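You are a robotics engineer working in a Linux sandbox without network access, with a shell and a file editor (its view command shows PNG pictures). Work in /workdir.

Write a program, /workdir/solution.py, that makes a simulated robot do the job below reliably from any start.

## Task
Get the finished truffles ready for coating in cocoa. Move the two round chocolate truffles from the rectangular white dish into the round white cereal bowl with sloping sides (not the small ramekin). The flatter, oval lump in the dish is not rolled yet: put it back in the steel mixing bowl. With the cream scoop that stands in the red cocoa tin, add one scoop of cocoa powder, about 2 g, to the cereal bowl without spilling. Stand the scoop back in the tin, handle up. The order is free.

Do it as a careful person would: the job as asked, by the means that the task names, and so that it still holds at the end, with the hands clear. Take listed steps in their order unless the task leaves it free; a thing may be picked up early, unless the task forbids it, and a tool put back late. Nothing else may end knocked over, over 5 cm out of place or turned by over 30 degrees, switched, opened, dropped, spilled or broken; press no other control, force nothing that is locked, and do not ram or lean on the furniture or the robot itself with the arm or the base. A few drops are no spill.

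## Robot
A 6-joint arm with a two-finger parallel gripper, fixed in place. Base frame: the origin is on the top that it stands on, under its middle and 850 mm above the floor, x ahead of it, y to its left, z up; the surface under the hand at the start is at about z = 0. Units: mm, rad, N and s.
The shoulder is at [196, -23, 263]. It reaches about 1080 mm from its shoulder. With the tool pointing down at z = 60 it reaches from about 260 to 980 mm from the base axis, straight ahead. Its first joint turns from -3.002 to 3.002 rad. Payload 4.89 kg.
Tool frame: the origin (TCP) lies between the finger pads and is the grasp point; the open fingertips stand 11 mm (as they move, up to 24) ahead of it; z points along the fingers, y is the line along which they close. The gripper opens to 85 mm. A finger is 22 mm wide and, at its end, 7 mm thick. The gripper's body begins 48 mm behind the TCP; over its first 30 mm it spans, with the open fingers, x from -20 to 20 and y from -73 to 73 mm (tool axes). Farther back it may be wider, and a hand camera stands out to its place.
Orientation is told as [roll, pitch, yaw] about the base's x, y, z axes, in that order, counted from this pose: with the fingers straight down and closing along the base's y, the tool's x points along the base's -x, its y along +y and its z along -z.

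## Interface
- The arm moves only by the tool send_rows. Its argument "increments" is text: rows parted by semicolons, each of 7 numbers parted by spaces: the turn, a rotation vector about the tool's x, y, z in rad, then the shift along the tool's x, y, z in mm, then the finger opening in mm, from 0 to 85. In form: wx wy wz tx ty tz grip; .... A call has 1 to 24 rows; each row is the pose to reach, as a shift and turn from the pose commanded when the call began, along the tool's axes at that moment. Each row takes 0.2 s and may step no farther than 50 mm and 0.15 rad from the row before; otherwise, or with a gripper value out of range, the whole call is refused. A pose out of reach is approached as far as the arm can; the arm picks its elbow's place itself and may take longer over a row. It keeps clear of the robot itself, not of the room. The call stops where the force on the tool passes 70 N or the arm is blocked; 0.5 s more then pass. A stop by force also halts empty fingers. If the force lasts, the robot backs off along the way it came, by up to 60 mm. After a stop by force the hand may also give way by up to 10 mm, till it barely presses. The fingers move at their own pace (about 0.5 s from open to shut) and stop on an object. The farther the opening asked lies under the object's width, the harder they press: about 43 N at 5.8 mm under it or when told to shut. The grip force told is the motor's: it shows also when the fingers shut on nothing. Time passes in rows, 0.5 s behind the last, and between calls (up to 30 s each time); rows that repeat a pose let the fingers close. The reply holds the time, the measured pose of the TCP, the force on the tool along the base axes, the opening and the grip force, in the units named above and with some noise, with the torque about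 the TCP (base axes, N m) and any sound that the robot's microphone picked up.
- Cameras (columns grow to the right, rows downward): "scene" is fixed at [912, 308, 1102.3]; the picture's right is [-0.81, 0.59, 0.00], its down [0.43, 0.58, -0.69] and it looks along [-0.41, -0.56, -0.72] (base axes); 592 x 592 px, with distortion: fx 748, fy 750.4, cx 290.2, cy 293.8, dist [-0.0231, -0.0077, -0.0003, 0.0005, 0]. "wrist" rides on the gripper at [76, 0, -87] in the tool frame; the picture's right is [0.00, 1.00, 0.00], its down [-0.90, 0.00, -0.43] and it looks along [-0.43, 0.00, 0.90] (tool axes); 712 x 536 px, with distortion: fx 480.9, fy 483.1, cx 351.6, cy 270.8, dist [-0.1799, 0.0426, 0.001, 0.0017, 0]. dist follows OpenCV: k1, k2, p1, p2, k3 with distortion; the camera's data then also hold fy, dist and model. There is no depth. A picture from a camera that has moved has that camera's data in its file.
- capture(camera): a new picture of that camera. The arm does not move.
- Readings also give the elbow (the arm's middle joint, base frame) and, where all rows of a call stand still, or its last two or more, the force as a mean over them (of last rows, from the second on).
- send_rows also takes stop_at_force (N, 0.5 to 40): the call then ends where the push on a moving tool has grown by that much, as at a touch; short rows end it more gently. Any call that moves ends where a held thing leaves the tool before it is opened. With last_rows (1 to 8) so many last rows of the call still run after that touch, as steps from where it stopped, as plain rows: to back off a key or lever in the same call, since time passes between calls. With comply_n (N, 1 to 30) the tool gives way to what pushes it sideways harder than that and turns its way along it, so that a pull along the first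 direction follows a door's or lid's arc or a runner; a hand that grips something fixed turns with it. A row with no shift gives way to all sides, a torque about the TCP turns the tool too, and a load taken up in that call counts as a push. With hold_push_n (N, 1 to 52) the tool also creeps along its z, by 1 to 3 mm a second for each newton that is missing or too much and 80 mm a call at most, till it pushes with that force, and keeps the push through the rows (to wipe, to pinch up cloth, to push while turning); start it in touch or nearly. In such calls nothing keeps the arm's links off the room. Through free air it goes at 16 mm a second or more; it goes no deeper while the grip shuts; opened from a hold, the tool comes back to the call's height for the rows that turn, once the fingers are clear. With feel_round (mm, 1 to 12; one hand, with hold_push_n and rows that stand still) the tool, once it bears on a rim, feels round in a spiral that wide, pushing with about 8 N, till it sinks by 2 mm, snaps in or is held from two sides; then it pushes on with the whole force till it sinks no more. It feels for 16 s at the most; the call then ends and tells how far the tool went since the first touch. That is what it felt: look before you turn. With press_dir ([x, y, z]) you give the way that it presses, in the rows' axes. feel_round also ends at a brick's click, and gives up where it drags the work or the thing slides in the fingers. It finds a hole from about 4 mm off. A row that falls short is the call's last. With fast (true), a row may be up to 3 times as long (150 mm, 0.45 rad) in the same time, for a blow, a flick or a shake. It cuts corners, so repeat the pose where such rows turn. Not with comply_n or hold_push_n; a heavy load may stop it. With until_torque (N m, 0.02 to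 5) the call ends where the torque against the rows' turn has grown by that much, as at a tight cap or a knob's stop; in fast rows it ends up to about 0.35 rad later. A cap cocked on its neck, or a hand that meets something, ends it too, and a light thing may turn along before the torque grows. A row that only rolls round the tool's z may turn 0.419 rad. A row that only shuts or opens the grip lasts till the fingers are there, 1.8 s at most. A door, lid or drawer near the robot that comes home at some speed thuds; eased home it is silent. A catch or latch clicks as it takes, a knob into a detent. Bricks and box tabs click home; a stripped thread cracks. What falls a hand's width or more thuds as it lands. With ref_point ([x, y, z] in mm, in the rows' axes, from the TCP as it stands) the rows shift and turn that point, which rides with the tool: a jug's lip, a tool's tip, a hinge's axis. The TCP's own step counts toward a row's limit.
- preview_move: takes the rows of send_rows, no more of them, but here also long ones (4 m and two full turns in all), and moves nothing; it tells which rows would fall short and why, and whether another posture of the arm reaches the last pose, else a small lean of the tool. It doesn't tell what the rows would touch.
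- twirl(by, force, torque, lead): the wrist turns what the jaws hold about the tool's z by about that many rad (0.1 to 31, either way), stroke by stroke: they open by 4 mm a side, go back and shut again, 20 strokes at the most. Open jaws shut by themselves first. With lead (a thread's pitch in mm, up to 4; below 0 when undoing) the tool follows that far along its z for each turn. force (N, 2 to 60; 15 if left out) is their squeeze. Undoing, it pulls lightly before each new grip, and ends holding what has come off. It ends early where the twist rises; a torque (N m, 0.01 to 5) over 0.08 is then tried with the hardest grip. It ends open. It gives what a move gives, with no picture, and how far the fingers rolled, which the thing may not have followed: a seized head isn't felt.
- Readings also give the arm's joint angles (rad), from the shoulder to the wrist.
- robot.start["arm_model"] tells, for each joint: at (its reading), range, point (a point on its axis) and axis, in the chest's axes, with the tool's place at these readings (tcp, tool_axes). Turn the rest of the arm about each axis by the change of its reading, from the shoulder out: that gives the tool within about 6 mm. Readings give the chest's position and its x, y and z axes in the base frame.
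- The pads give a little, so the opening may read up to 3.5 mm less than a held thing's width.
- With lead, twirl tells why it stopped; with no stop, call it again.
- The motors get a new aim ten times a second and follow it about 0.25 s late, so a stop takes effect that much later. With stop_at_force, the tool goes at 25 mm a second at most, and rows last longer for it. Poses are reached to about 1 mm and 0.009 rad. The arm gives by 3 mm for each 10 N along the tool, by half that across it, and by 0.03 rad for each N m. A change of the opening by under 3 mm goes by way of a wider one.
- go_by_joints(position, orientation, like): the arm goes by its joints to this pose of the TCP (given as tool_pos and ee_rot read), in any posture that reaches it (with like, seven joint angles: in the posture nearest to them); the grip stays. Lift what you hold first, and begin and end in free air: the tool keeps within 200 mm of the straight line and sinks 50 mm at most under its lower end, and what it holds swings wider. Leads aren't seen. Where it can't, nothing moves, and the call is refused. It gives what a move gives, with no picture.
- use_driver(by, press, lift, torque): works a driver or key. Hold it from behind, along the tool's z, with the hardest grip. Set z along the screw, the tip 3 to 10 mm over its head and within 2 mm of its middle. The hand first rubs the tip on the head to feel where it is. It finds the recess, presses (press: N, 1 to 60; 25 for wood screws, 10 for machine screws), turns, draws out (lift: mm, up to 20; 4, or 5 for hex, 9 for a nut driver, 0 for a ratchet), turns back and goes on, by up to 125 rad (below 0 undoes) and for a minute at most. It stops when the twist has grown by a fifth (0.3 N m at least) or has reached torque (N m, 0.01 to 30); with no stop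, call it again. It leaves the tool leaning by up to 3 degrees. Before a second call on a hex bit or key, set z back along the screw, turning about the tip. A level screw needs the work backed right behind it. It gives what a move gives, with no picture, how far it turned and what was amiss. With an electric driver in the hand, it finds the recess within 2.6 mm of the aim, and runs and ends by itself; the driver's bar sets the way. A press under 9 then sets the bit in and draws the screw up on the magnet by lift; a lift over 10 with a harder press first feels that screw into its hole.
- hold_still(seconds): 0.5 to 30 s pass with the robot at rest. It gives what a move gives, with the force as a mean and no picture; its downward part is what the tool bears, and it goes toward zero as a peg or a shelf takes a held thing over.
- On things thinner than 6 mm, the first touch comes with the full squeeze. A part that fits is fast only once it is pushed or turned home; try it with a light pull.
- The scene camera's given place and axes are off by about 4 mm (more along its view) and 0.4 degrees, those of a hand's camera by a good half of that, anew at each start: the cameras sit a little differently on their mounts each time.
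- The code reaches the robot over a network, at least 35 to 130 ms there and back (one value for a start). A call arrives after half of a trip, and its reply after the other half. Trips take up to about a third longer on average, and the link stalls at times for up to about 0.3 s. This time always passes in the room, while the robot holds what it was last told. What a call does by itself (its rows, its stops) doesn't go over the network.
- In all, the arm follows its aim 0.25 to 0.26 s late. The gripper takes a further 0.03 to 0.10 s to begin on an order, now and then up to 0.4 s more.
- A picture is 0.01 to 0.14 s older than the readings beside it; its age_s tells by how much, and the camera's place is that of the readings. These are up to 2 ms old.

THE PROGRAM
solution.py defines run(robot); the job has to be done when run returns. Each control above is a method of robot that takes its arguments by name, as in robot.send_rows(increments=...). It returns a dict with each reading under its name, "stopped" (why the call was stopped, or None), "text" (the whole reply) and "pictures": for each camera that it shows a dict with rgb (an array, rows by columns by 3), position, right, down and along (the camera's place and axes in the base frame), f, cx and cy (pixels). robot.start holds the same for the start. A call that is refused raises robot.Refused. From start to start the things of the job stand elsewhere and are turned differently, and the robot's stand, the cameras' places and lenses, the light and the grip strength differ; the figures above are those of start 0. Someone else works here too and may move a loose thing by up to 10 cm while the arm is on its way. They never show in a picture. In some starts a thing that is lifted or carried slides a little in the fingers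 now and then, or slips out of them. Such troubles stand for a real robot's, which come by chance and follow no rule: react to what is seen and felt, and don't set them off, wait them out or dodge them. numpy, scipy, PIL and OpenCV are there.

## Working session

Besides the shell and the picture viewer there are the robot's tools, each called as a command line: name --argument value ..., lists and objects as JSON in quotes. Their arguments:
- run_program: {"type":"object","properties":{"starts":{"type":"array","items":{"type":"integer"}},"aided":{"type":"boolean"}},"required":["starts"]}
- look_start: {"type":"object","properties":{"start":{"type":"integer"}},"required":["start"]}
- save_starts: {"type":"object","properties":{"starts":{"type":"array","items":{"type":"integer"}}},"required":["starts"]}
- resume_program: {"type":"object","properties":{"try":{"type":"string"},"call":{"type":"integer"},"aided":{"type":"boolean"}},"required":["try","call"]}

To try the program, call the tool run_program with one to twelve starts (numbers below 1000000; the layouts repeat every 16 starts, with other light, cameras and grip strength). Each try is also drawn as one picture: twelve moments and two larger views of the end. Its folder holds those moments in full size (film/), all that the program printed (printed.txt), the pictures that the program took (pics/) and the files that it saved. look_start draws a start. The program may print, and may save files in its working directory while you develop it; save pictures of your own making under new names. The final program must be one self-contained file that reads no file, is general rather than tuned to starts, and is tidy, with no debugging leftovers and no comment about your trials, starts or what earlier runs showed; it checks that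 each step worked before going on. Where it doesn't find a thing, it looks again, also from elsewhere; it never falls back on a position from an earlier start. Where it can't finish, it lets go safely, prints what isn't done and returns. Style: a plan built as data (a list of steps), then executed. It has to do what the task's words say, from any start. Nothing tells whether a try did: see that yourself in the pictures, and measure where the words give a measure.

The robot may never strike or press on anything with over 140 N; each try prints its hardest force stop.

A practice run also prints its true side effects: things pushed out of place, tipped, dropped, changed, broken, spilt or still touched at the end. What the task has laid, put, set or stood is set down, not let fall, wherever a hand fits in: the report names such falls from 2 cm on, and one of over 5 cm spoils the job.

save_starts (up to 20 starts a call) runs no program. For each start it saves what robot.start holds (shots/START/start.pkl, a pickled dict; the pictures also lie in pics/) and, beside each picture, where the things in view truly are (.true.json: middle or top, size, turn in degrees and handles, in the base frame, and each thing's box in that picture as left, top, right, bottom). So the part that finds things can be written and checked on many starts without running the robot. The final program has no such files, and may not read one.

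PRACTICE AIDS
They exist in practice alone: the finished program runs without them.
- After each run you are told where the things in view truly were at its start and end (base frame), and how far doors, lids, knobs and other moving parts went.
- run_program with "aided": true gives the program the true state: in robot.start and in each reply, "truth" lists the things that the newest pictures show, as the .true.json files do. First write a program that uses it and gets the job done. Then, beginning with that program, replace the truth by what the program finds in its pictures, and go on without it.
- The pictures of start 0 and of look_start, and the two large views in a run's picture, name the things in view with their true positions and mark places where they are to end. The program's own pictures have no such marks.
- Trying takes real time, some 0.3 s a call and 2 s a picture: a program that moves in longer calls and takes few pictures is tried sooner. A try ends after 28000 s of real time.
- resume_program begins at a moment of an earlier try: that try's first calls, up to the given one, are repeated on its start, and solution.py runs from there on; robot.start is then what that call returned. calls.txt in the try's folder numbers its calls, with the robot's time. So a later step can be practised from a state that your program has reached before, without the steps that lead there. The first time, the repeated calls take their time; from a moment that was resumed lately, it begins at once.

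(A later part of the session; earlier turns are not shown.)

View /workdir/v/a.png

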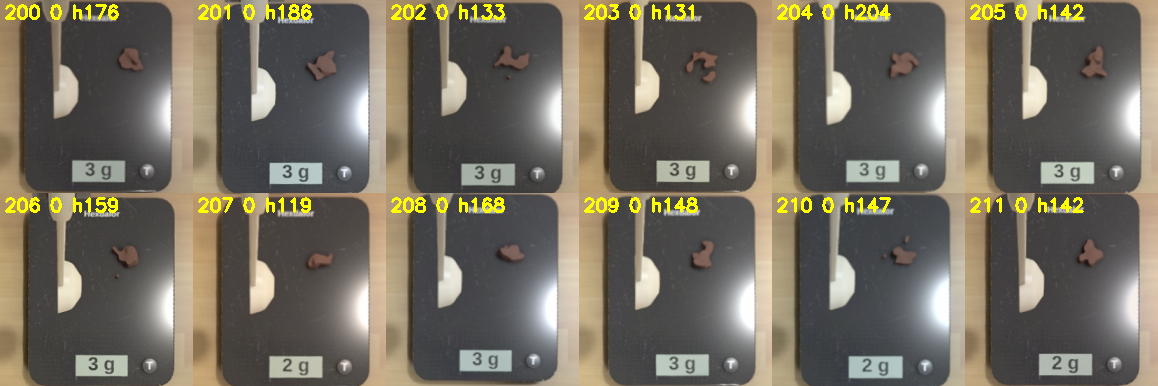

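```bash
cd /workdir && ls && cat mk.sh && wc -l p*.py && cat p1_head.py && cat dev_scale.py && cat keys.py dev.py
```

```text
__pycache__
area.py
dev.py
dev_dip.py
dev_dose.py
dev_force.py
dev_grip.py
dev_probe.py
dev_scale.py
dips.py
dose.py
e1.py
ed.py
endpics.py
exp1.py
exp2.py
exp3.py
exp4.py
exp5.py
exp6.py
exp7.py
exp8.py
grips.py
gs.py
keys.py
lib.py
mk.sh
mont.py
p1_head.py
p2_vision.py
p3_arm.py
p4_job.py
pics
rad.py
runs
sa.py
sc.py
shots
solution.py
start0
t1.py
t10.py
t11.py
t12.py
t13.py
t2.py
t20.py
t21.py
t22.py
t3.py
t4.py
t5.py
t6.py
t7.py
t8.py
t9.py
tv.py
v
#!/bin/bash
cd /workdir; cat p1_head.py p2_vision.py p3_arm.py p4_job.py "$@" > solution.py; python3 -m py_compile solution.py && python3 -m pyflakes solution.py 2>/dev/null; wc -l solution.py
  116 p1_head.py
  314 p2_vision.py
  124 p3_arm.py
  549 p4_job.py
 1103 total
"""Sort the truffles and the lump into their bowls and add a scoop of cocoa.

The job is the list PLAN at the end of this file. Lengths are in mm, angles in
degrees and places in the base frame, unless a name says otherwise.
"""
from contextlib import suppress
from dataclasses import dataclass, replace
from itertools import chain, product

import cv2
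import numpy as np
from scipy.ndimage import grey_opening, median_filter
from scipy.spatial.transform import Rotation

X, Y, Z = np.eye(3)


class Trouble(Exception):
    """A step did not go as it should."""


class OutOfReach(Trouble):
    """The arm fell short of its aim."""


def turn(axis, degrees):
    return Rotation.from_rotvec(np.radians(degrees) * axis).as_matrix()


def bearing(vector):
    return np.degrees(np.arctan2(vector[1], vector[0]))


def toward(degrees):
    return np.array([np.cos(np.radians(degrees)), np.sin(np.radians(degrees))])


def wrap(degrees):
    return (degrees + 180) % 360 - 180


def at(xy, z):
    return np.array([xy[0], xy[1], z], float)


def apart(a, b):
    return float(np.linalg.norm(np.subtract(a, b)))


# ------------------------------------------------------------------ the things

@dataclass(frozen=True, eq=False)
class Vessel:
    """An open vessel whose rim is a rounded rectangle (or a circle)."""
    name: str
    half: tuple            # half length and half width of the rim
    corner: float          # radius of the rim's corners
    height: float
    top: float             # height of the tallest thing that stands in it
    floor: float           # height of the floor inside
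    floor_inset: float     # from the rim's outer edge to the edge of the floor
    brightness: tuple      # range of the inside's brightness
    saturation: tuple      # range of the inside's colour saturation
    xy: np.ndarray = None
    angle: float = 0.0
    scale: float = 1.0     # size as seen over true size

    @property
    def is_round(self):
        return self.half[0] == self.corner

    def outline(self):
        """Evenly spaced points of the rim in its own axes, and their normals."""
        angles = np.linspace(0, 2 * np.pi, 240, endpoint=False) + np.pi / 240
        normals = np.c_[np.cos(angles), np.sin(angles)]
        dense = np.sign(normals) * np.subtract(self.half, self.corner) + self.corner * normals
        dense = np.vstack([dense, dense[0]])
        length = np.r_[0, np.cumsum(np.linalg.norm(np.diff(dense, axis=0), axis=1))]
        even = np.linspace(0, length[-1], 120, endpoint=False)
        points = np.c_[np.interp(even, length, dense[:, 0]), np.interp(even, length, dense[:, 1])]
        along = np.roll(points, -1, 0) - np.roll(points, 1, 0)
        along /= np.linalg.norm(along, axis=1, keepdims=True)
        return points, np.c_[along[:, 1], -along[:, 0]]

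    def outside(self, points):
        """How far points lie outside the rim, seen from above (below 0: inside)."""
        local = (np.asarray(points)[..., :2] - self.xy) @ turn(Z, self.angle)[:2, :2]
        over = np.abs(local) - np.subtract(self.half, self.corner)
        return np.linalg.norm(np.maximum(over, 0), axis=-1) + np.minimum(over.max(-1), 0) - self.corner

    def clearance(self, points, inside):
        """Rough distance to the sloping wall from points that are to stay inside it, or outside."""
        depth = np.clip((self.height - points[:, 2]) / (self.height - self.floor), 0, 1)
        outside, slope = self.outside(points), self.floor_inset - 6
        sideways = -outside - 6 - depth * slope if inside else outside + depth ** 2 * slope
        above = points[:, 2] - self.height
        return np.where(above > 0, np.hypot(np.maximum(sideways, 0), above), sideways)


DISH = Vessel("dish", (136, 113), 30, 52, 52, 4, 30, (105, 255), (0, 0.3))
BOWL = Vessel("cereal bowl", (74.8, 74.8), 74.8, 68, 68, 7, 42, (120, 255), (0, 0.3))
STEEL = Vessel("mixing bowl", (122, 122), 122, 110, 110, 7, 60, (45, 200), (0, 0.3))
TIN = Vessel("cocoa tin", (38.5, 38.5), 38.5, 148, 192, 4, 6, (0, 70), (0.2, 1))
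PROCESSOR = Vessel("food processor bowl", (97, 97), 97, 147, 170, 4, 15, (50, 255), (0.25, 1))
VESSELS = (DISH, BOWL, STEEL, TIN, PROCESSOR)

TRUFFLE_RADIUS = 16
LUMP_ELONGATION = 1.28  # length over width; the rolled truffles stay below it

RING_RADIUS = 14.5      # of the middle line of the ring that ends the scoop's handle
RING_TUBE = 5.0
CUP_REACH = 150.0       # from the middle of the ring to the middle of the cup
CUP_RADIUS = 21

CAMERA_OUT, CAMERA_BACK = 76, 87    # the wrist camera's place from the TCP
FINGERTIP_ROW = 0.58                # share of the wrist picture's height that the fingers leave free

import pickle
def _scale(job):
    h = job.hand; out = []; ahead, roll = _VAR(_case(job))
    job.take_scoop()
    z = h.pose[2]
    h.move(job.cup_in_tin(2, 30, 12), job.cup_in_tin(2, 42, roll), job.cup_in_tin(2, 75, roll), job.cup_in_tin(4.5, TIN.height + 25, 12), stride=8)
    heap = job.inspect_cup(); out.append(float(heap)); json.dump(out, open('d.json', 'w'))
    h.move(job.cup_in_tin(4.5, CUP_CLEAR_Z, CARRY_ROLL), stride=10)
    xy = job.known[TIN].xy + [-70, 480]; yaw = bearing(xy) - 5
    job.travel(pose(at(xy, 200), yaw, 30))
    h.move(pose(at(xy, 80), yaw, 30), stride=16)
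    h.move(pose(at(xy, 80), yaw, -45), stride=16); h.robot.hold_still(seconds=0.5)
    h.move(pose(at(xy, 80), yaw, 30), pose(at(xy, 200), yaw, 30), stride=20)
    h.move(pose(at(job.known[TIN].xy + [-135, 560], 130), 0, 0), stride=20); h.robot.hold_still(seconds=2)
    pickle.dump((h.robot.capture(camera='wrist')['pictures']['wrist'], job.known[TIN].xy), open('scale0.pkl', 'wb'))
def _case(job):
    p = job.robot.start['pictures']['scene']; return _KEYS['%.1f_%.1f' % (p['f'], p['cx'])] - 200
_VAR = lambda c: (0, (-8, -12)[c % 2])
PLAN = PLAN[:2] + [Step('scale', _scale, attempts=1)]

_KEYS = {'565.8_290.2': 200, '491.8_290.2': 201, '595.6_290.2': 202, '575.8_290.2': 203, '474.5_290.2': 204, '601.6_290.2': 205, '566.6_290.2': 206, '570.8_290.2': 207, '597.2_290.2': 208, '763.6_290.2': 209, '777.0_290.2': 210, '507.8_290.2': 211, '719.4_290.2': 212, '580.8_290.2': 213, '494.0_290.2': 214, '456.3_290.2': 215, '575.0_290.2': 216, '521.7_290.2': 217, '497.1_290.2': 218, '476.1_290.2': 219}


# ---- practice only
import sys, time, json
np.set_printoptions(suppress=True)
_log = open('log.txt', 'w')
def _p(*a): print(*a, file=_log, flush=True)
def _wrap(name):
    f = globals()[name]
    def g(*a, **k):
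        r = f(*a, **k); _p('   ', name, _short(r)); return r
    globals()[name] = g
def _short(r):
    if isinstance(r, Vessel): return f'{r.name} {r.xy.round(1)} s{r.scale:.3f}'
    if isinstance(r, Piece): return f'({r.xy.round(1)} {r.length:.1f}x{r.width:.1f} a{r.angle:.0f} s{r.shade:.2f})'
    if isinstance(r, (list, tuple)): return ' '.join(map(_short, r))
    return str(None if r is None else np.round(r, 2))
for _n in ('find_vessel', 'find_pieces', 'piece_in_hand', 'find_ring', 'find_cup', 'heap_on_cup', 'brown_area'): _wrap(_n)
_confirm = Job.confirm
def _c(job, kind):
    look = job.hand.look
    def l():
        v = look(); f, sh = fit_rim(v, job.known[kind]); _p('    confirm', kind.name, (f.xy - job.known[kind].xy).round(1), round(sh, 2)); return v
    job.hand.look = l
    try: return _confirm(job, kind)
    finally: del job.hand.look
Job.confirm = _c
class _Spy:
    def __init__(s, r): s.r = r; s.start = r.start; s.Refused = r.Refused; s.n = 0
    def __getattr__(s, n):
        def g(**k):
            s.n += 1; r = getattr(s.r, n)(**k)
            if n == 'capture': _p(s.n, 'capture', k['camera'])
            elif n == 'send_rows': _p(s.n, r['clock'], r['tool_pos'], np.degrees(r['ee_rot']).round(1), 'c', k['increments'].split()[-1], 'w', r['width'], r['gripper_force'], 'F', r['force'], 'rows', k['increments'].count(';') + 1, k.get('stop_at_force', ''), r['stopped'] or '')
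            return r
        return g
_run, _carry = run, carry_out
def carry_out(job, step):
    _p('==', step.name); r = _carry(job, step)
    if 'align' in step.name: _p('camera error', job.hand.camera_error.round(1))
    return r
def run(robot): _run(_Spy(robot))
```

```bash
cd /workdir && cat p4_job.py
```

```text
# --------------------------------------------------------------------- the job

LOOK_HEIGHT = {DISH: 250, BOWL: 130, STEEL: 160, TIN: 120}    # of the TCP over the rim

SPARE_OPENING = 16      # by which the open fingers are wider than a piece

CARRY_ROLL = 30         # the scoop's lean from upright with the cup's mouth turned up
POUR_ROLL = -45
DRAW_ROLL = 12
STAND_ROLL = 14
LAY_ROLL = 50
CUP_CLEAR_Z = 200       # with its middle this high the cup passes over everything
POUR_Z = 72
LEAST_HEAP = 60         # square mm of cocoa over the cup's rim


@dataclass(frozen=True)
class Sort:
    """How one sort of piece is gripped."""
    middle: float          # height of its middle
    ahead: float           # of its middle from the TCP
    widest: float
    squeeze: float

    def grip_pose(self, piece, floor, lean, yaw):
        z = floor + self.middle + 11 * abs(np.sin(np.radians(lean)))
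        return drawn_back(np.r_[piece.xy, z, 0, lean, yaw], self.ahead)


TRUFFLE = Sort(middle=TRUFFLE_RADIUS, ahead=11, widest=34, squeeze=4)
LUMP = Sort(middle=12, ahead=13, widest=48, squeeze=5)


@dataclass
class Load:
    """A piece in the fingers."""
    source: np.ndarray     # the pose in which it was gripped
    lift: float            # from its underside up to the TCP
    width: float
    extent: np.ndarray     # where it showed between the pads after the lift


class Job:
    def __init__(self, robot):
        self.robot = robot
        self.hand = Hand(robot)
        self.home = self.hand.pose
        self.known = {}          # vessel kind -> the vessel where it was last seen
        self.load = None
        self.losses = []         # places over which a piece left the fingers
        self.misses = 0          # grips made since the last piece was set down
        self.lump_is_back = False
        self.brown = 0.0         # area covered in the cereal bowl before the cocoa
        self.has_scoop = False
        self.scoop_yaw = 0.0     # with which the scoop stood in the tin
        self.tipped = False      # whether the scoop has been tipped over the cereal bowl

    # Finding the vessels

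    def spot(self, view, kind, around, reach):
        """Note and return a vessel if the picture shows it."""
        others = [vessel for other, vessel in self.known.items() if other not in (kind, PROCESSOR)]
        found = find_vessel(view, kind, around, reach, others)
        if found:
            self.known[kind] = found
        return found

    def survey(self, picture=None, kinds=VESSELS):
        view = View(picture or self.robot.start["pictures"]["scene"])
        for kind in kinds:
            self.spot(view, kind, view.on_plane(view.matrix[:2, 2], 0)[0, :2], 750)

    def travel(self, target):
        """Go up, across and down to a pose; a held piece is kept as low as the way allows."""
        start = self.hand.pose
        z = CUP_CLEAR_Z if self.has_scoop else CLEAR_Z
        if self.load and TIN in self.known:
            way = np.linspace(start[:2], target[:2], 30)
            z = 48 + max([BOWL.top] + [v.top for v in self.known.values() if v.outside(way).min() < 100])
        if not self.has_scoop and apart(start[:2], target[:2]) < 50 and apart(start[3:], target[3:]) < 20:
            z = 0
        up, over = start.copy(), target.copy()
        up[2], over[2] = max(start[2], z), max(target[2], z)
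        corners = [corner for corner, end in ((up, start), (over, target)) if corner[2] > end[2] + 1]
        self.hand.move(*corners, target, stride=16 if self.has_scoop else 30 if self.load else 44)

    def look_at(self, xy, z, height, yaw=None):
        """A picture of the place (xy, z) with the hand at a height above it, or as near as it gets."""
        if self.has_scoop:
            target = pose(at(xy, CUP_CLEAR_Z), self.hand.pose[5] if yaw is None else yaw, CARRY_ROLL)
        else:
            yaw = bearing(xy) - 45 if yaw is None else yaw
            back = 0.3 * (height + CAMERA_BACK) - CAMERA_OUT
            target = pose(at(xy - back * toward(yaw), z + height), yaw)
        with suppress(OutOfReach):
            self.travel(target)
        return self.hand.look()

    def stand_clear(self):
        """Go back to where the hand began, which is out of the way."""
        if self.has_scoop:
            self.travel(pose(at(self.home, CUP_CLEAR_Z), self.home[5], CARRY_ROLL))
        else:
            self.travel(self.home)

    def places_to_look(self, kind):
        """Places and heights from which to look for a vessel, the likeliest first."""
        if kind in self.known:
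            yield self.known[kind].xy, 60 if self.load and kind is BOWL else LOOK_HEIGHT[kind]
            yield self.known[kind].xy, 360 - kind.height
        self.known.pop(kind, None)
        self.stand_clear()
        self.survey(self.robot.capture(camera="scene")["pictures"]["scene"], [kind])
        if kind in self.known:
            yield self.known[kind].xy, 340 - kind.height
        for radius, angles in ((520, range(-76, 51, 25)), (760, range(40, -81, -20))):
            for angle in angles:
                yield radius * toward(angle), 380 - kind.height

    def locate(self, kind, yaw=None):
        """Hover over a vessel; return it and the picture that shows it."""
        for xy, height in self.places_to_look(kind):
            for _ in range(3):
                view = self.look_at(xy, kind.height, height, yaw)
                found = self.spot(view, kind, xy, 180)
                if not found:
                    break
                if apart(found.xy, xy) < 25:
                    return found, view
                xy = found.xy
        raise Trouble(f"the {kind.name} is not to be seen")

    def confirm(self, kind):
        """Take a picture and return it if it shows the vessel's rim where it was last seen."""
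        view = self.hand.look()
        found, share = fit_rim(view, self.known[kind])
        if share < 0.45 or apart(found.xy, self.known[kind].xy) > 6:
            raise Trouble(f"the {kind.name} is not where it was")
        return view

    def align_camera(self):
        """Measure the wrist camera's mounting error by seeing the cereal bowl from two sides."""
        self.hand.camera_error = np.zeros(3)
        bowl, _ = self.locate(BOWL)
        yaw, middles, rises = self.hand.nearest_yaw(bowl.xy, bearing(bowl.xy) - 100, 360), [], []
        for side in (yaw + 180, yaw):
            view = self.look_at(bowl.xy, BOWL.height, 150, side)
            seen = find_vessel(view, BOWL, bowl.xy, 30)
            if not seen:
                raise Trouble("the cereal bowl is not where it was")
            middles.append(view.origin[:2] + (seen.xy - view.origin[:2]) / seen.scale)
            rises.append((view.origin[2] - BOWL.height) * (1 / seen.scale - 1))
        error = at((middles[0] - middles[1]) / 2, np.mean(rises))
        if np.linalg.norm(error[:2]) > 12 or abs(rises[0] - rises[1]) > 5:
            raise Trouble("the two looks at the cereal bowl disagree")
        self.hand.camera_error = error @ self.hand.axes
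        self.known[BOWL] = replace(bowl, xy=np.mean(middles, axis=0))

    # The pieces of chocolate

    def pieces_in(self, kind):
        vessel, view = self.locate(kind)
        pieces = find_pieces(view, vessel.xy, kind.floor + TRUFFLE_RADIUS, np.hypot(*kind.half))
        return [piece for piece in pieces if vessel.outside(piece.xy) < -15]

    def strays(self):
        """Look by look, the pieces that lie on the table where one was lost or round the dish."""
        for xy in self.losses + [self.known[DISH].xy + 130 * toward(angle) for angle in (90, 180, 270, 0)]:
            xy = within_reach(xy)
            yield [piece for piece in find_pieces(self.look_at(xy, 0, 300), xy, TRUFFLE_RADIUS, 220)
                   if piece.shade < 0.42 and piece.fit > 0.8
                   and all(vessel.outside(piece.xy) > -15 for vessel in self.known.values())]

    def room(self, target, opening, pieces=()):
        """How near the hand comes to a vessel or a piece when it goes along its fingers to a pose."""
        outline = target[:3] + hand_outline(opening) @ axes_of(target).T
        swept = np.concatenate([outline - back * axes_of(target)[:, 2] for back in range(0, 111, 10)])
        rooms = [vessel.clearance(swept, vessel.outside(target[:2]) < 0).min() for vessel in self.known.values()]
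        for piece in pieces:
            rooms.append(np.linalg.norm(outline[:8, :2] - piece.xy, axis=1).min() - piece.length / 2 - 3)
        return min(rooms)

    def merit(self, target, opening, pieces=()):
        """Room counts most for a pose; then little lean and little turn."""
        turning = abs(target[5] - self.hand.pose[5])
        return min(self.room(target, opening, pieces), 14) - 0.2 * abs(target[4]) - 0.02 * turning

    def plan_grip(self, piece, others, floor, sort):
        """Lean and yaw for a grip: across a flat lump, and from end to end of a truffle that is out of round."""
        def merit(angles):
            width = piece.across(angles[1])
            if sort is LUMP:
                awkward = 0.3 * width + 8 * abs(np.sin(np.radians(2 * (angles[1] - piece.angle))))
            else:
                awkward = -0.5 * width * (piece.elongation > 1.15)
            return self.merit(sort.grip_pose(piece, floor, *angles), width + SPARE_OPENING, others) - awkward
        return max(product((0, -12, 12, -25, 25), usable_yaws(piece.xy, piece.angle, 10)), key=merit)

    def pick(self, piece, others, floor, sort):
        hand = self.hand
        lean, yaw = self.plan_grip(piece, others, floor, sort)
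        target = sort.grip_pose(piece, floor, lean, yaw)
        opening = piece.across(yaw) + SPARE_OPENING
        if self.room(target, opening, others) < 2:
            opening -= SPARE_OPENING / 2
        if floor == 0 and self.room(target, opening) < -3:
            raise Trouble("there is no room for the hand beside the piece")
        hand.opening = opening
        self.travel(drawn_back(target, 103))
        near = find_pieces(hand.look(), piece.xy, floor + sort.middle, 15)
        if not near:
            raise Trouble("the piece is not where it was")
        target, width = sort.grip_pose(near[0], floor, lean, yaw), min(near[0].across(yaw), sort.widest)
        hand.move(drawn_back(target, 73))
        for waypoint in (drawn_back(target, 34), target):
            if hand.move(waypoint, stride=5, guard=4) and apart(hand.tcp, waypoint[:3]) > 4:
                raise Trouble("the fingers met something on the way down")
            if piece_in_hand(hand.look(), target[:3], hand.axes) is None:
                raise Trouble("the piece is not between the fingers")
        if not hand.squeeze(width - sort.squeeze - min(0.7 * self.misses, 2)):
            hand.grip(opening)
            raise Trouble("the grip did not take")
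        self.misses += 1
        self.load = Load(target, hand.tcp[2] - floor, width, None)
        hand.move(drawn_back(hand.pose, 85), stride=15)
        self.load.extent = self.check_load(hand.look())

    def check_load(self, view):
        extent = piece_in_hand(view, self.hand.tcp, self.hand.axes)
        if extent is None:
            raise Trouble("the piece is not in the fingers")
        return extent

    def sag(self, view):
        """How far the held piece has slid down in the fingers since it was lifted."""
        extent = self.check_load(view)
        return 0.0 if self.load.extent is None else float(np.clip((extent - self.load.extent).min(), 0, 15))

    def release(self):
        hand, load = self.hand, self.load
        self.load, self.misses = None, 0
        hand.grip(max(load.width, hand.width + 3) + 5)
        hand.shift(40 * Z, stride=10)
        hand.shift(75 * Z)
        hand.grip(50)

    def fetch(self, sort, choose):
        """Pick up the piece that choose takes out of those in the dish, or else of those on the table."""
        in_dish = self.pieces_in(DISH)
        for on_table in chain([[]], self.strays()):
            piece = choose(in_dish + on_table)
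            if piece:
                others = [other for other in in_dish + on_table if other is not piece]
                return self.pick(piece, others, DISH.floor if piece in in_dish else 0, sort)
        raise Trouble("it is not to be seen")

    def return_lump(self):
        def the_lump(pieces):
            lump = max(pieces, key=lambda piece: piece.elongation, default=None)
            return lump if lump and (len(pieces) > 2 or lump.elongation > LUMP_ELONGATION) else None

        fell_in = self.losses and STEEL in self.known and self.known[STEEL].outside(self.losses[0]) < -20
        if self.load or not fell_in:
            if not self.load:
                self.fetch(LUMP, the_lump)
            self.set_down_lump()
        self.lump_is_back = True

    def set_down_lump(self):
        """Lower the held lump in the middle of the mixing bowl until it touches the mix."""
        hand = self.hand
        steel, view = self.locate(STEEL)
        yaw, lowest = hand.pose[5], STEEL.floor + self.load.lift + self.sag(view)
        hand.move(pose(at(steel.xy, STEEL.height + 50), yaw), stride=30)
        self.check_load(hand.look())
        hand.move(pose(at(steel.xy, lowest), yaw), stride=5, guard=2.5)
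        if hand.tcp[2] > lowest + 40:
            raise Trouble("the hand met something above the mix")
        spot = hand.tcp[:2]
        self.release()
        steel, view = self.locate(STEEL)
        if piece_in_hand(view, hand.tcp, hand.axes) is not None or steel.outside(spot) > -20:
            self.losses.insert(0, spot)
            raise Trouble("the lump did not stay in the mixing bowl")

    def move_truffle(self, count):
        """Bring the number of truffles in the cereal bowl up to count."""
        def a_truffle(pieces):
            rolled = [piece for piece in pieces if self.lump_is_back or piece.elongation < LUMP_ELONGATION]
            return min(rolled, key=lambda piece: piece.elongation, default=None)

        if not self.load:
            if len(self.pieces_in(BOWL)) >= count:
                return
            self.fetch(TRUFFLE, a_truffle)
        self.set_down_truffle()
        if len(self.pieces_in(BOWL)) < count:
            raise Trouble("too few truffles show in the cereal bowl")

    def set_down_truffle(self):
        """Set the held truffle on the bowl's floor, beside the middle and opposite one that lies there."""
        hand = self.hand
        inside = self.pieces_in(BOWL)
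        middle, z = self.known[BOWL].xy, BOWL.floor + self.load.lift + 2
        if inside:
            way = bearing(middle - inside[0].xy)
            spot = inside[0].xy + (inside[0].length / 2 + TRUFFLE_RADIUS + 2) * toward(way)
            spot = middle + (spot - middle) * min(1, 21 / max(apart(spot, middle), 1))
            yaws = usable_yaws(spot, way, 180)
        else:
            spot, yaws = middle, usable_yaws(middle, 0, 10)
        yaw = max(yaws, key=lambda yaw: self.merit(pose(at(spot, z), yaw), self.load.width + 5))
        if not inside:
            spot = middle - (TRUFFLE_RADIUS + 1) * toward(yaw)
        self.travel(pose(at(spot, 125), yaw))
        z += self.sag(self.confirm(BOWL))
        if hand.move(pose(at(spot, 88), yaw), stride=5, guard=2):
            raise Trouble("the hand met something over the bowl")
        self.confirm(BOWL)
        if hand.move(pose(at(spot, z), yaw), stride=5, guard=2.5) and hand.tcp[2] > z + 15:
            raise Trouble("the hand met something above the bowl's floor")
        self.release()

    # The scoop

    def find_scoop(self):
        """The tin, the middle of the scoop's ring above it and the way the cup faces."""
        tin, from_above = self.locate(TIN)
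        self.hand.opening = WIDE_OPEN
        side = bearing(find_ring([from_above], tin)[0][:2] - tin.xy)
        for _ in range(5):
            yaw = self.hand.nearest_yaw(tin.xy, side + 180, 360)
            self.travel(pose(at(tin.xy + 60 * toward(side), CLEAR_Z + 10), yaw))
            ring, heading, fit = find_ring([from_above, self.confirm(TIN)], tin)
            lean = bearing(ring[:2] - tin.xy)
            facing = abs(wrap(lean - side)) < 35
            if facing and fit > 0.52:
                return tin, ring, heading
            side = lean if fit > 0.4 and not facing else side + 100
        raise Trouble("the scoop does not stand in the tin")

    def take_scoop(self):
        hand = self.hand
        tin, ring, heading = self.find_scoop()
        along = handle_direction(ring, heading, tin)
        roll = np.degrees(np.arcsin(along[:2] @ toward(heading)))
        target = pose(ring - 12 * along, hand.nearest_yaw(tin.xy, heading - 90, 360), roll)
        hand.opening = 40
        self.travel(drawn_back(target, 75))
        self.confirm(TIN)
        if hand.move(target, stride=5, guard=3):
            raise Trouble("the fingers met something on the way to the scoop")
        hand.grip(0)
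        if not 5 < hand.width < 13:
            hand.grip(40)
            raise Trouble("the fingers missed the scoop's ring")
        self.has_scoop, self.scoop_yaw = True, target[5]
        hand.steer((CUP_REACH + 12) * along @ hand.axes + 2 * Y)

    def cup_in_tin(self, ahead, z, roll):
        """The pose with the cup at a height in or over the tin, ahead of its middle as the cup faces."""
        return pose(at(self.known[TIN].xy + ahead * toward(self.scoop_yaw + 90), z), self.scoop_yaw, roll)

    def inspect_cup(self):
        """Hold the cup against the tin's dark mouth, note how it sits in the hand and return its heap."""
        hand = self.hand
        target = self.cup_in_tin(-7, TIN.height + 32, 15)
        hand.move(target - np.r_[9 * toward(target[5]), 0, 0, 0, 0], stride=12)
        view = self.confirm(TIN)
        cup = find_cup(view, hand.tcp, hand.axes, hand.tip)
        if cup is None:
            raise Trouble("the scoop's cup is not to be seen")
        hand.steer((cup[0], hand.tip[1], cup[2]))
        return heap_on_cup(view, hand.tcp, hand.axes, cup)

    def lower_cup(self, ahead, roll):
        """Take the cup from over the tin down to its floor."""
        hand = self.hand
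        hand.move(self.cup_in_tin(0, TIN.height + 28, roll), stride=12)
        for z, highest in ((110, 120), (22, 55)):
            hand.move(self.cup_in_tin(ahead, z, roll), stride=5, guard=3)
            if hand.pose[2] > highest:
                raise Trouble("the scoop met something on the way into the tin")
            self.confirm(TIN)

    def draw_up(self):
        """Lift the cup straight up through the cocoa, which fills it."""
        heights = (max(30, self.hand.pose[2]), TIN.height + 25)
        self.hand.move(*(self.cup_in_tin(4.5, z, DRAW_ROLL) for z in heights), stride=8)

    def dig(self):
        """Fill an empty cup: sweep it twice across the tin's floor and bring it up along the wall."""
        self.lower_cup(-8, 6)
        z = self.hand.pose[2] + 1
        sweeps = ((22, z, 21), (22, z + 15, 24), (-10, z + 25, 6), (-10, z, 5), (22, z, 21))
        rise = ((22, z + 35, 28), (12, 110, 28), (4.5, TIN.height + 25, 28))
        for way, stride in ((sweeps, 5), (rise, 8)):
            self.hand.move(*(self.cup_in_tin(*point) for point in way), stride=stride)

    def pour(self):
        hand = self.hand
        hand.move(self.cup_in_tin(4.5, CUP_CLEAR_Z, CARRY_ROLL), stride=10)
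        bowl, _ = self.locate(BOWL, bearing(self.known.get(BOWL, self.known[TIN]).xy) - 5)
        yaw = bearing(bowl.xy) - 5
        over, near, inside = (pose(at(bowl.xy, z), yaw, CARRY_ROLL) for z in (CUP_CLEAR_Z, 115, POUR_Z))
        hand.move(over, near, stride=16)
        self.confirm(BOWL)
        if hand.move(inside, stride=5, guard=2):
            hand.shift(10 * Z)
        self.confirm(BOWL)
        place = hand.pose[:3]
        hand.move(pose(place, yaw, 0), stride=16)
        self.confirm(BOWL)
        self.tipped = True
        for roll in (POUR_ROLL, POUR_ROLL - 12):
            hand.move(pose(place, yaw, roll), stride=16)
            self.robot.hold_still(seconds=0.5)
            if heap_on_cup(hand.look(), hand.tcp, hand.axes, hand.tip) < LEAST_HEAP / 2:
                break
        hand.move(pose(place, yaw, CARRY_ROLL), over, stride=20)

    def add_cocoa(self):
        if self.has_scoop:
            self.locate(TIN, self.scoop_yaw)
        elif self.tipped:
            return
        else:
            self.take_scoop()
            self.draw_up()
        for _ in range(4):
            if self.inspect_cup() > LEAST_HEAP:
                return self.pour()
            if self.tipped:
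                return
            self.dig()
        raise Trouble("the scoop comes up empty")

    def stand_scoop(self):
        if self.has_scoop:
            self.locate(TIN, self.scoop_yaw)
            self.inspect_cup()
            self.lower_cup(5, STAND_ROLL)
            self.release_scoop()
        self.find_scoop()

    def release_scoop(self):
        self.has_scoop = False
        self.hand.steer()
        self.hand.grip(30)
        self.hand.move(drawn_back(self.hand.pose, 75), stride=15)
        self.hand.grip(WIDE_OPEN)

    # Checking and getting out of trouble

    def check_dish(self):
        if self.pieces_in(DISH):
            raise Trouble("a piece still lies in the dish")

    def measure_bowl(self):
        bowl, view = self.locate(BOWL)
        return brown_area(view, bowl)

    def note_bowl(self):
        self.brown = self.measure_bowl()

    def check_cocoa(self):
        if not self.tipped or self.measure_bowl() < self.brown + 100:
            raise Trouble("no cocoa shows in the cereal bowl")

    def recover(self):
        """Lift the hand into free air and find out whether it still holds anything."""
        hand = self.hand
        where = hand.tcp[:2].copy()
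        hand.grip(hand.opening)
        if self.has_scoop and hand.width < 3:
            self.release_scoop()
        hand.shift(max((CUP_CLEAR_Z if self.has_scoop else 130) - hand.pose[2], 0) * Z, stride=12)
        if self.load and piece_in_hand(hand.look(), hand.tcp, hand.axes) is None:
            self.losses = [where, (where + self.load.source[:2]) / 2] + self.losses[:2]
            self.load = None
        if not self.load and not self.has_scoop:
            hand.grip(50)

    def put_piece_back(self):
        """Set a held piece down where it was taken."""
        if self.load:
            self.travel(drawn_back(self.load.source, 100))
            self.hand.move(self.load.source, stride=5, guard=2.5)
            self.release()

    def lay_scoop_down(self):
        """Lay a scoop that is still held in the dish."""
        if self.has_scoop:
            dish, _ = self.locate(DISH)
            xy, yaw = within_reach(dish.xy, 840), bearing(dish.xy) - 5
            self.travel(pose(at(xy, CUP_CLEAR_Z), yaw, LAY_ROLL))
            self.hand.move(pose(at(xy, DISH.floor + 12), yaw, LAY_ROLL), stride=5, guard=2.5)
            self.release_scoop()


@dataclass(frozen=True)
class Step:
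    name: str
    action: object
    arguments: tuple = ()
    attempts: int = 5
    let_go: object = None       # frees the hand if every attempt fails


PLAN = [
    Step("find the vessels", Job.survey),
    Step("align the wrist camera", Job.align_camera, attempts=3),
    Step("put the lump back in the mixing bowl", Job.return_lump, let_go=Job.put_piece_back),
    Step("move the first truffle to the cereal bowl", Job.move_truffle, (1,), let_go=Job.put_piece_back),
    Step("move the second truffle to the cereal bowl", Job.move_truffle, (2,), let_go=Job.put_piece_back),
    Step("see the cereal bowl without cocoa", Job.note_bowl, attempts=2),
    Step("see that the dish is empty", Job.check_dish, attempts=2),
    Step("add a scoop of cocoa to the cereal bowl", Job.add_cocoa),
    Step("stand the scoop back in the tin", Job.stand_scoop, let_go=Job.lay_scoop_down),
    Step("see the cocoa in the cereal bowl", Job.check_cocoa, attempts=2),
    Step("take the hand clear", Job.stand_clear, attempts=2),
]


def attempt(job, name, action, *arguments):
    try:
        action(job, *arguments)
        return True
    except (Trouble, job.robot.Refused) as trouble:
        print(f"{name}: {trouble}")
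        return False


def carry_out(job, step):
    for _ in range(step.attempts):
        if attempt(job, step.name, step.action, *step.arguments):
            return True
        attempt(job, "recover", Job.recover)
    if step.let_go:
        attempt(job, "let go", step.let_go)
    return False


def run(robot):
    job = Job(robot)
    undone = [step.name for step in PLAN if not carry_out(job, step)]
    print("Not done: " + "; ".join(undone) if undone else "All done.")
```

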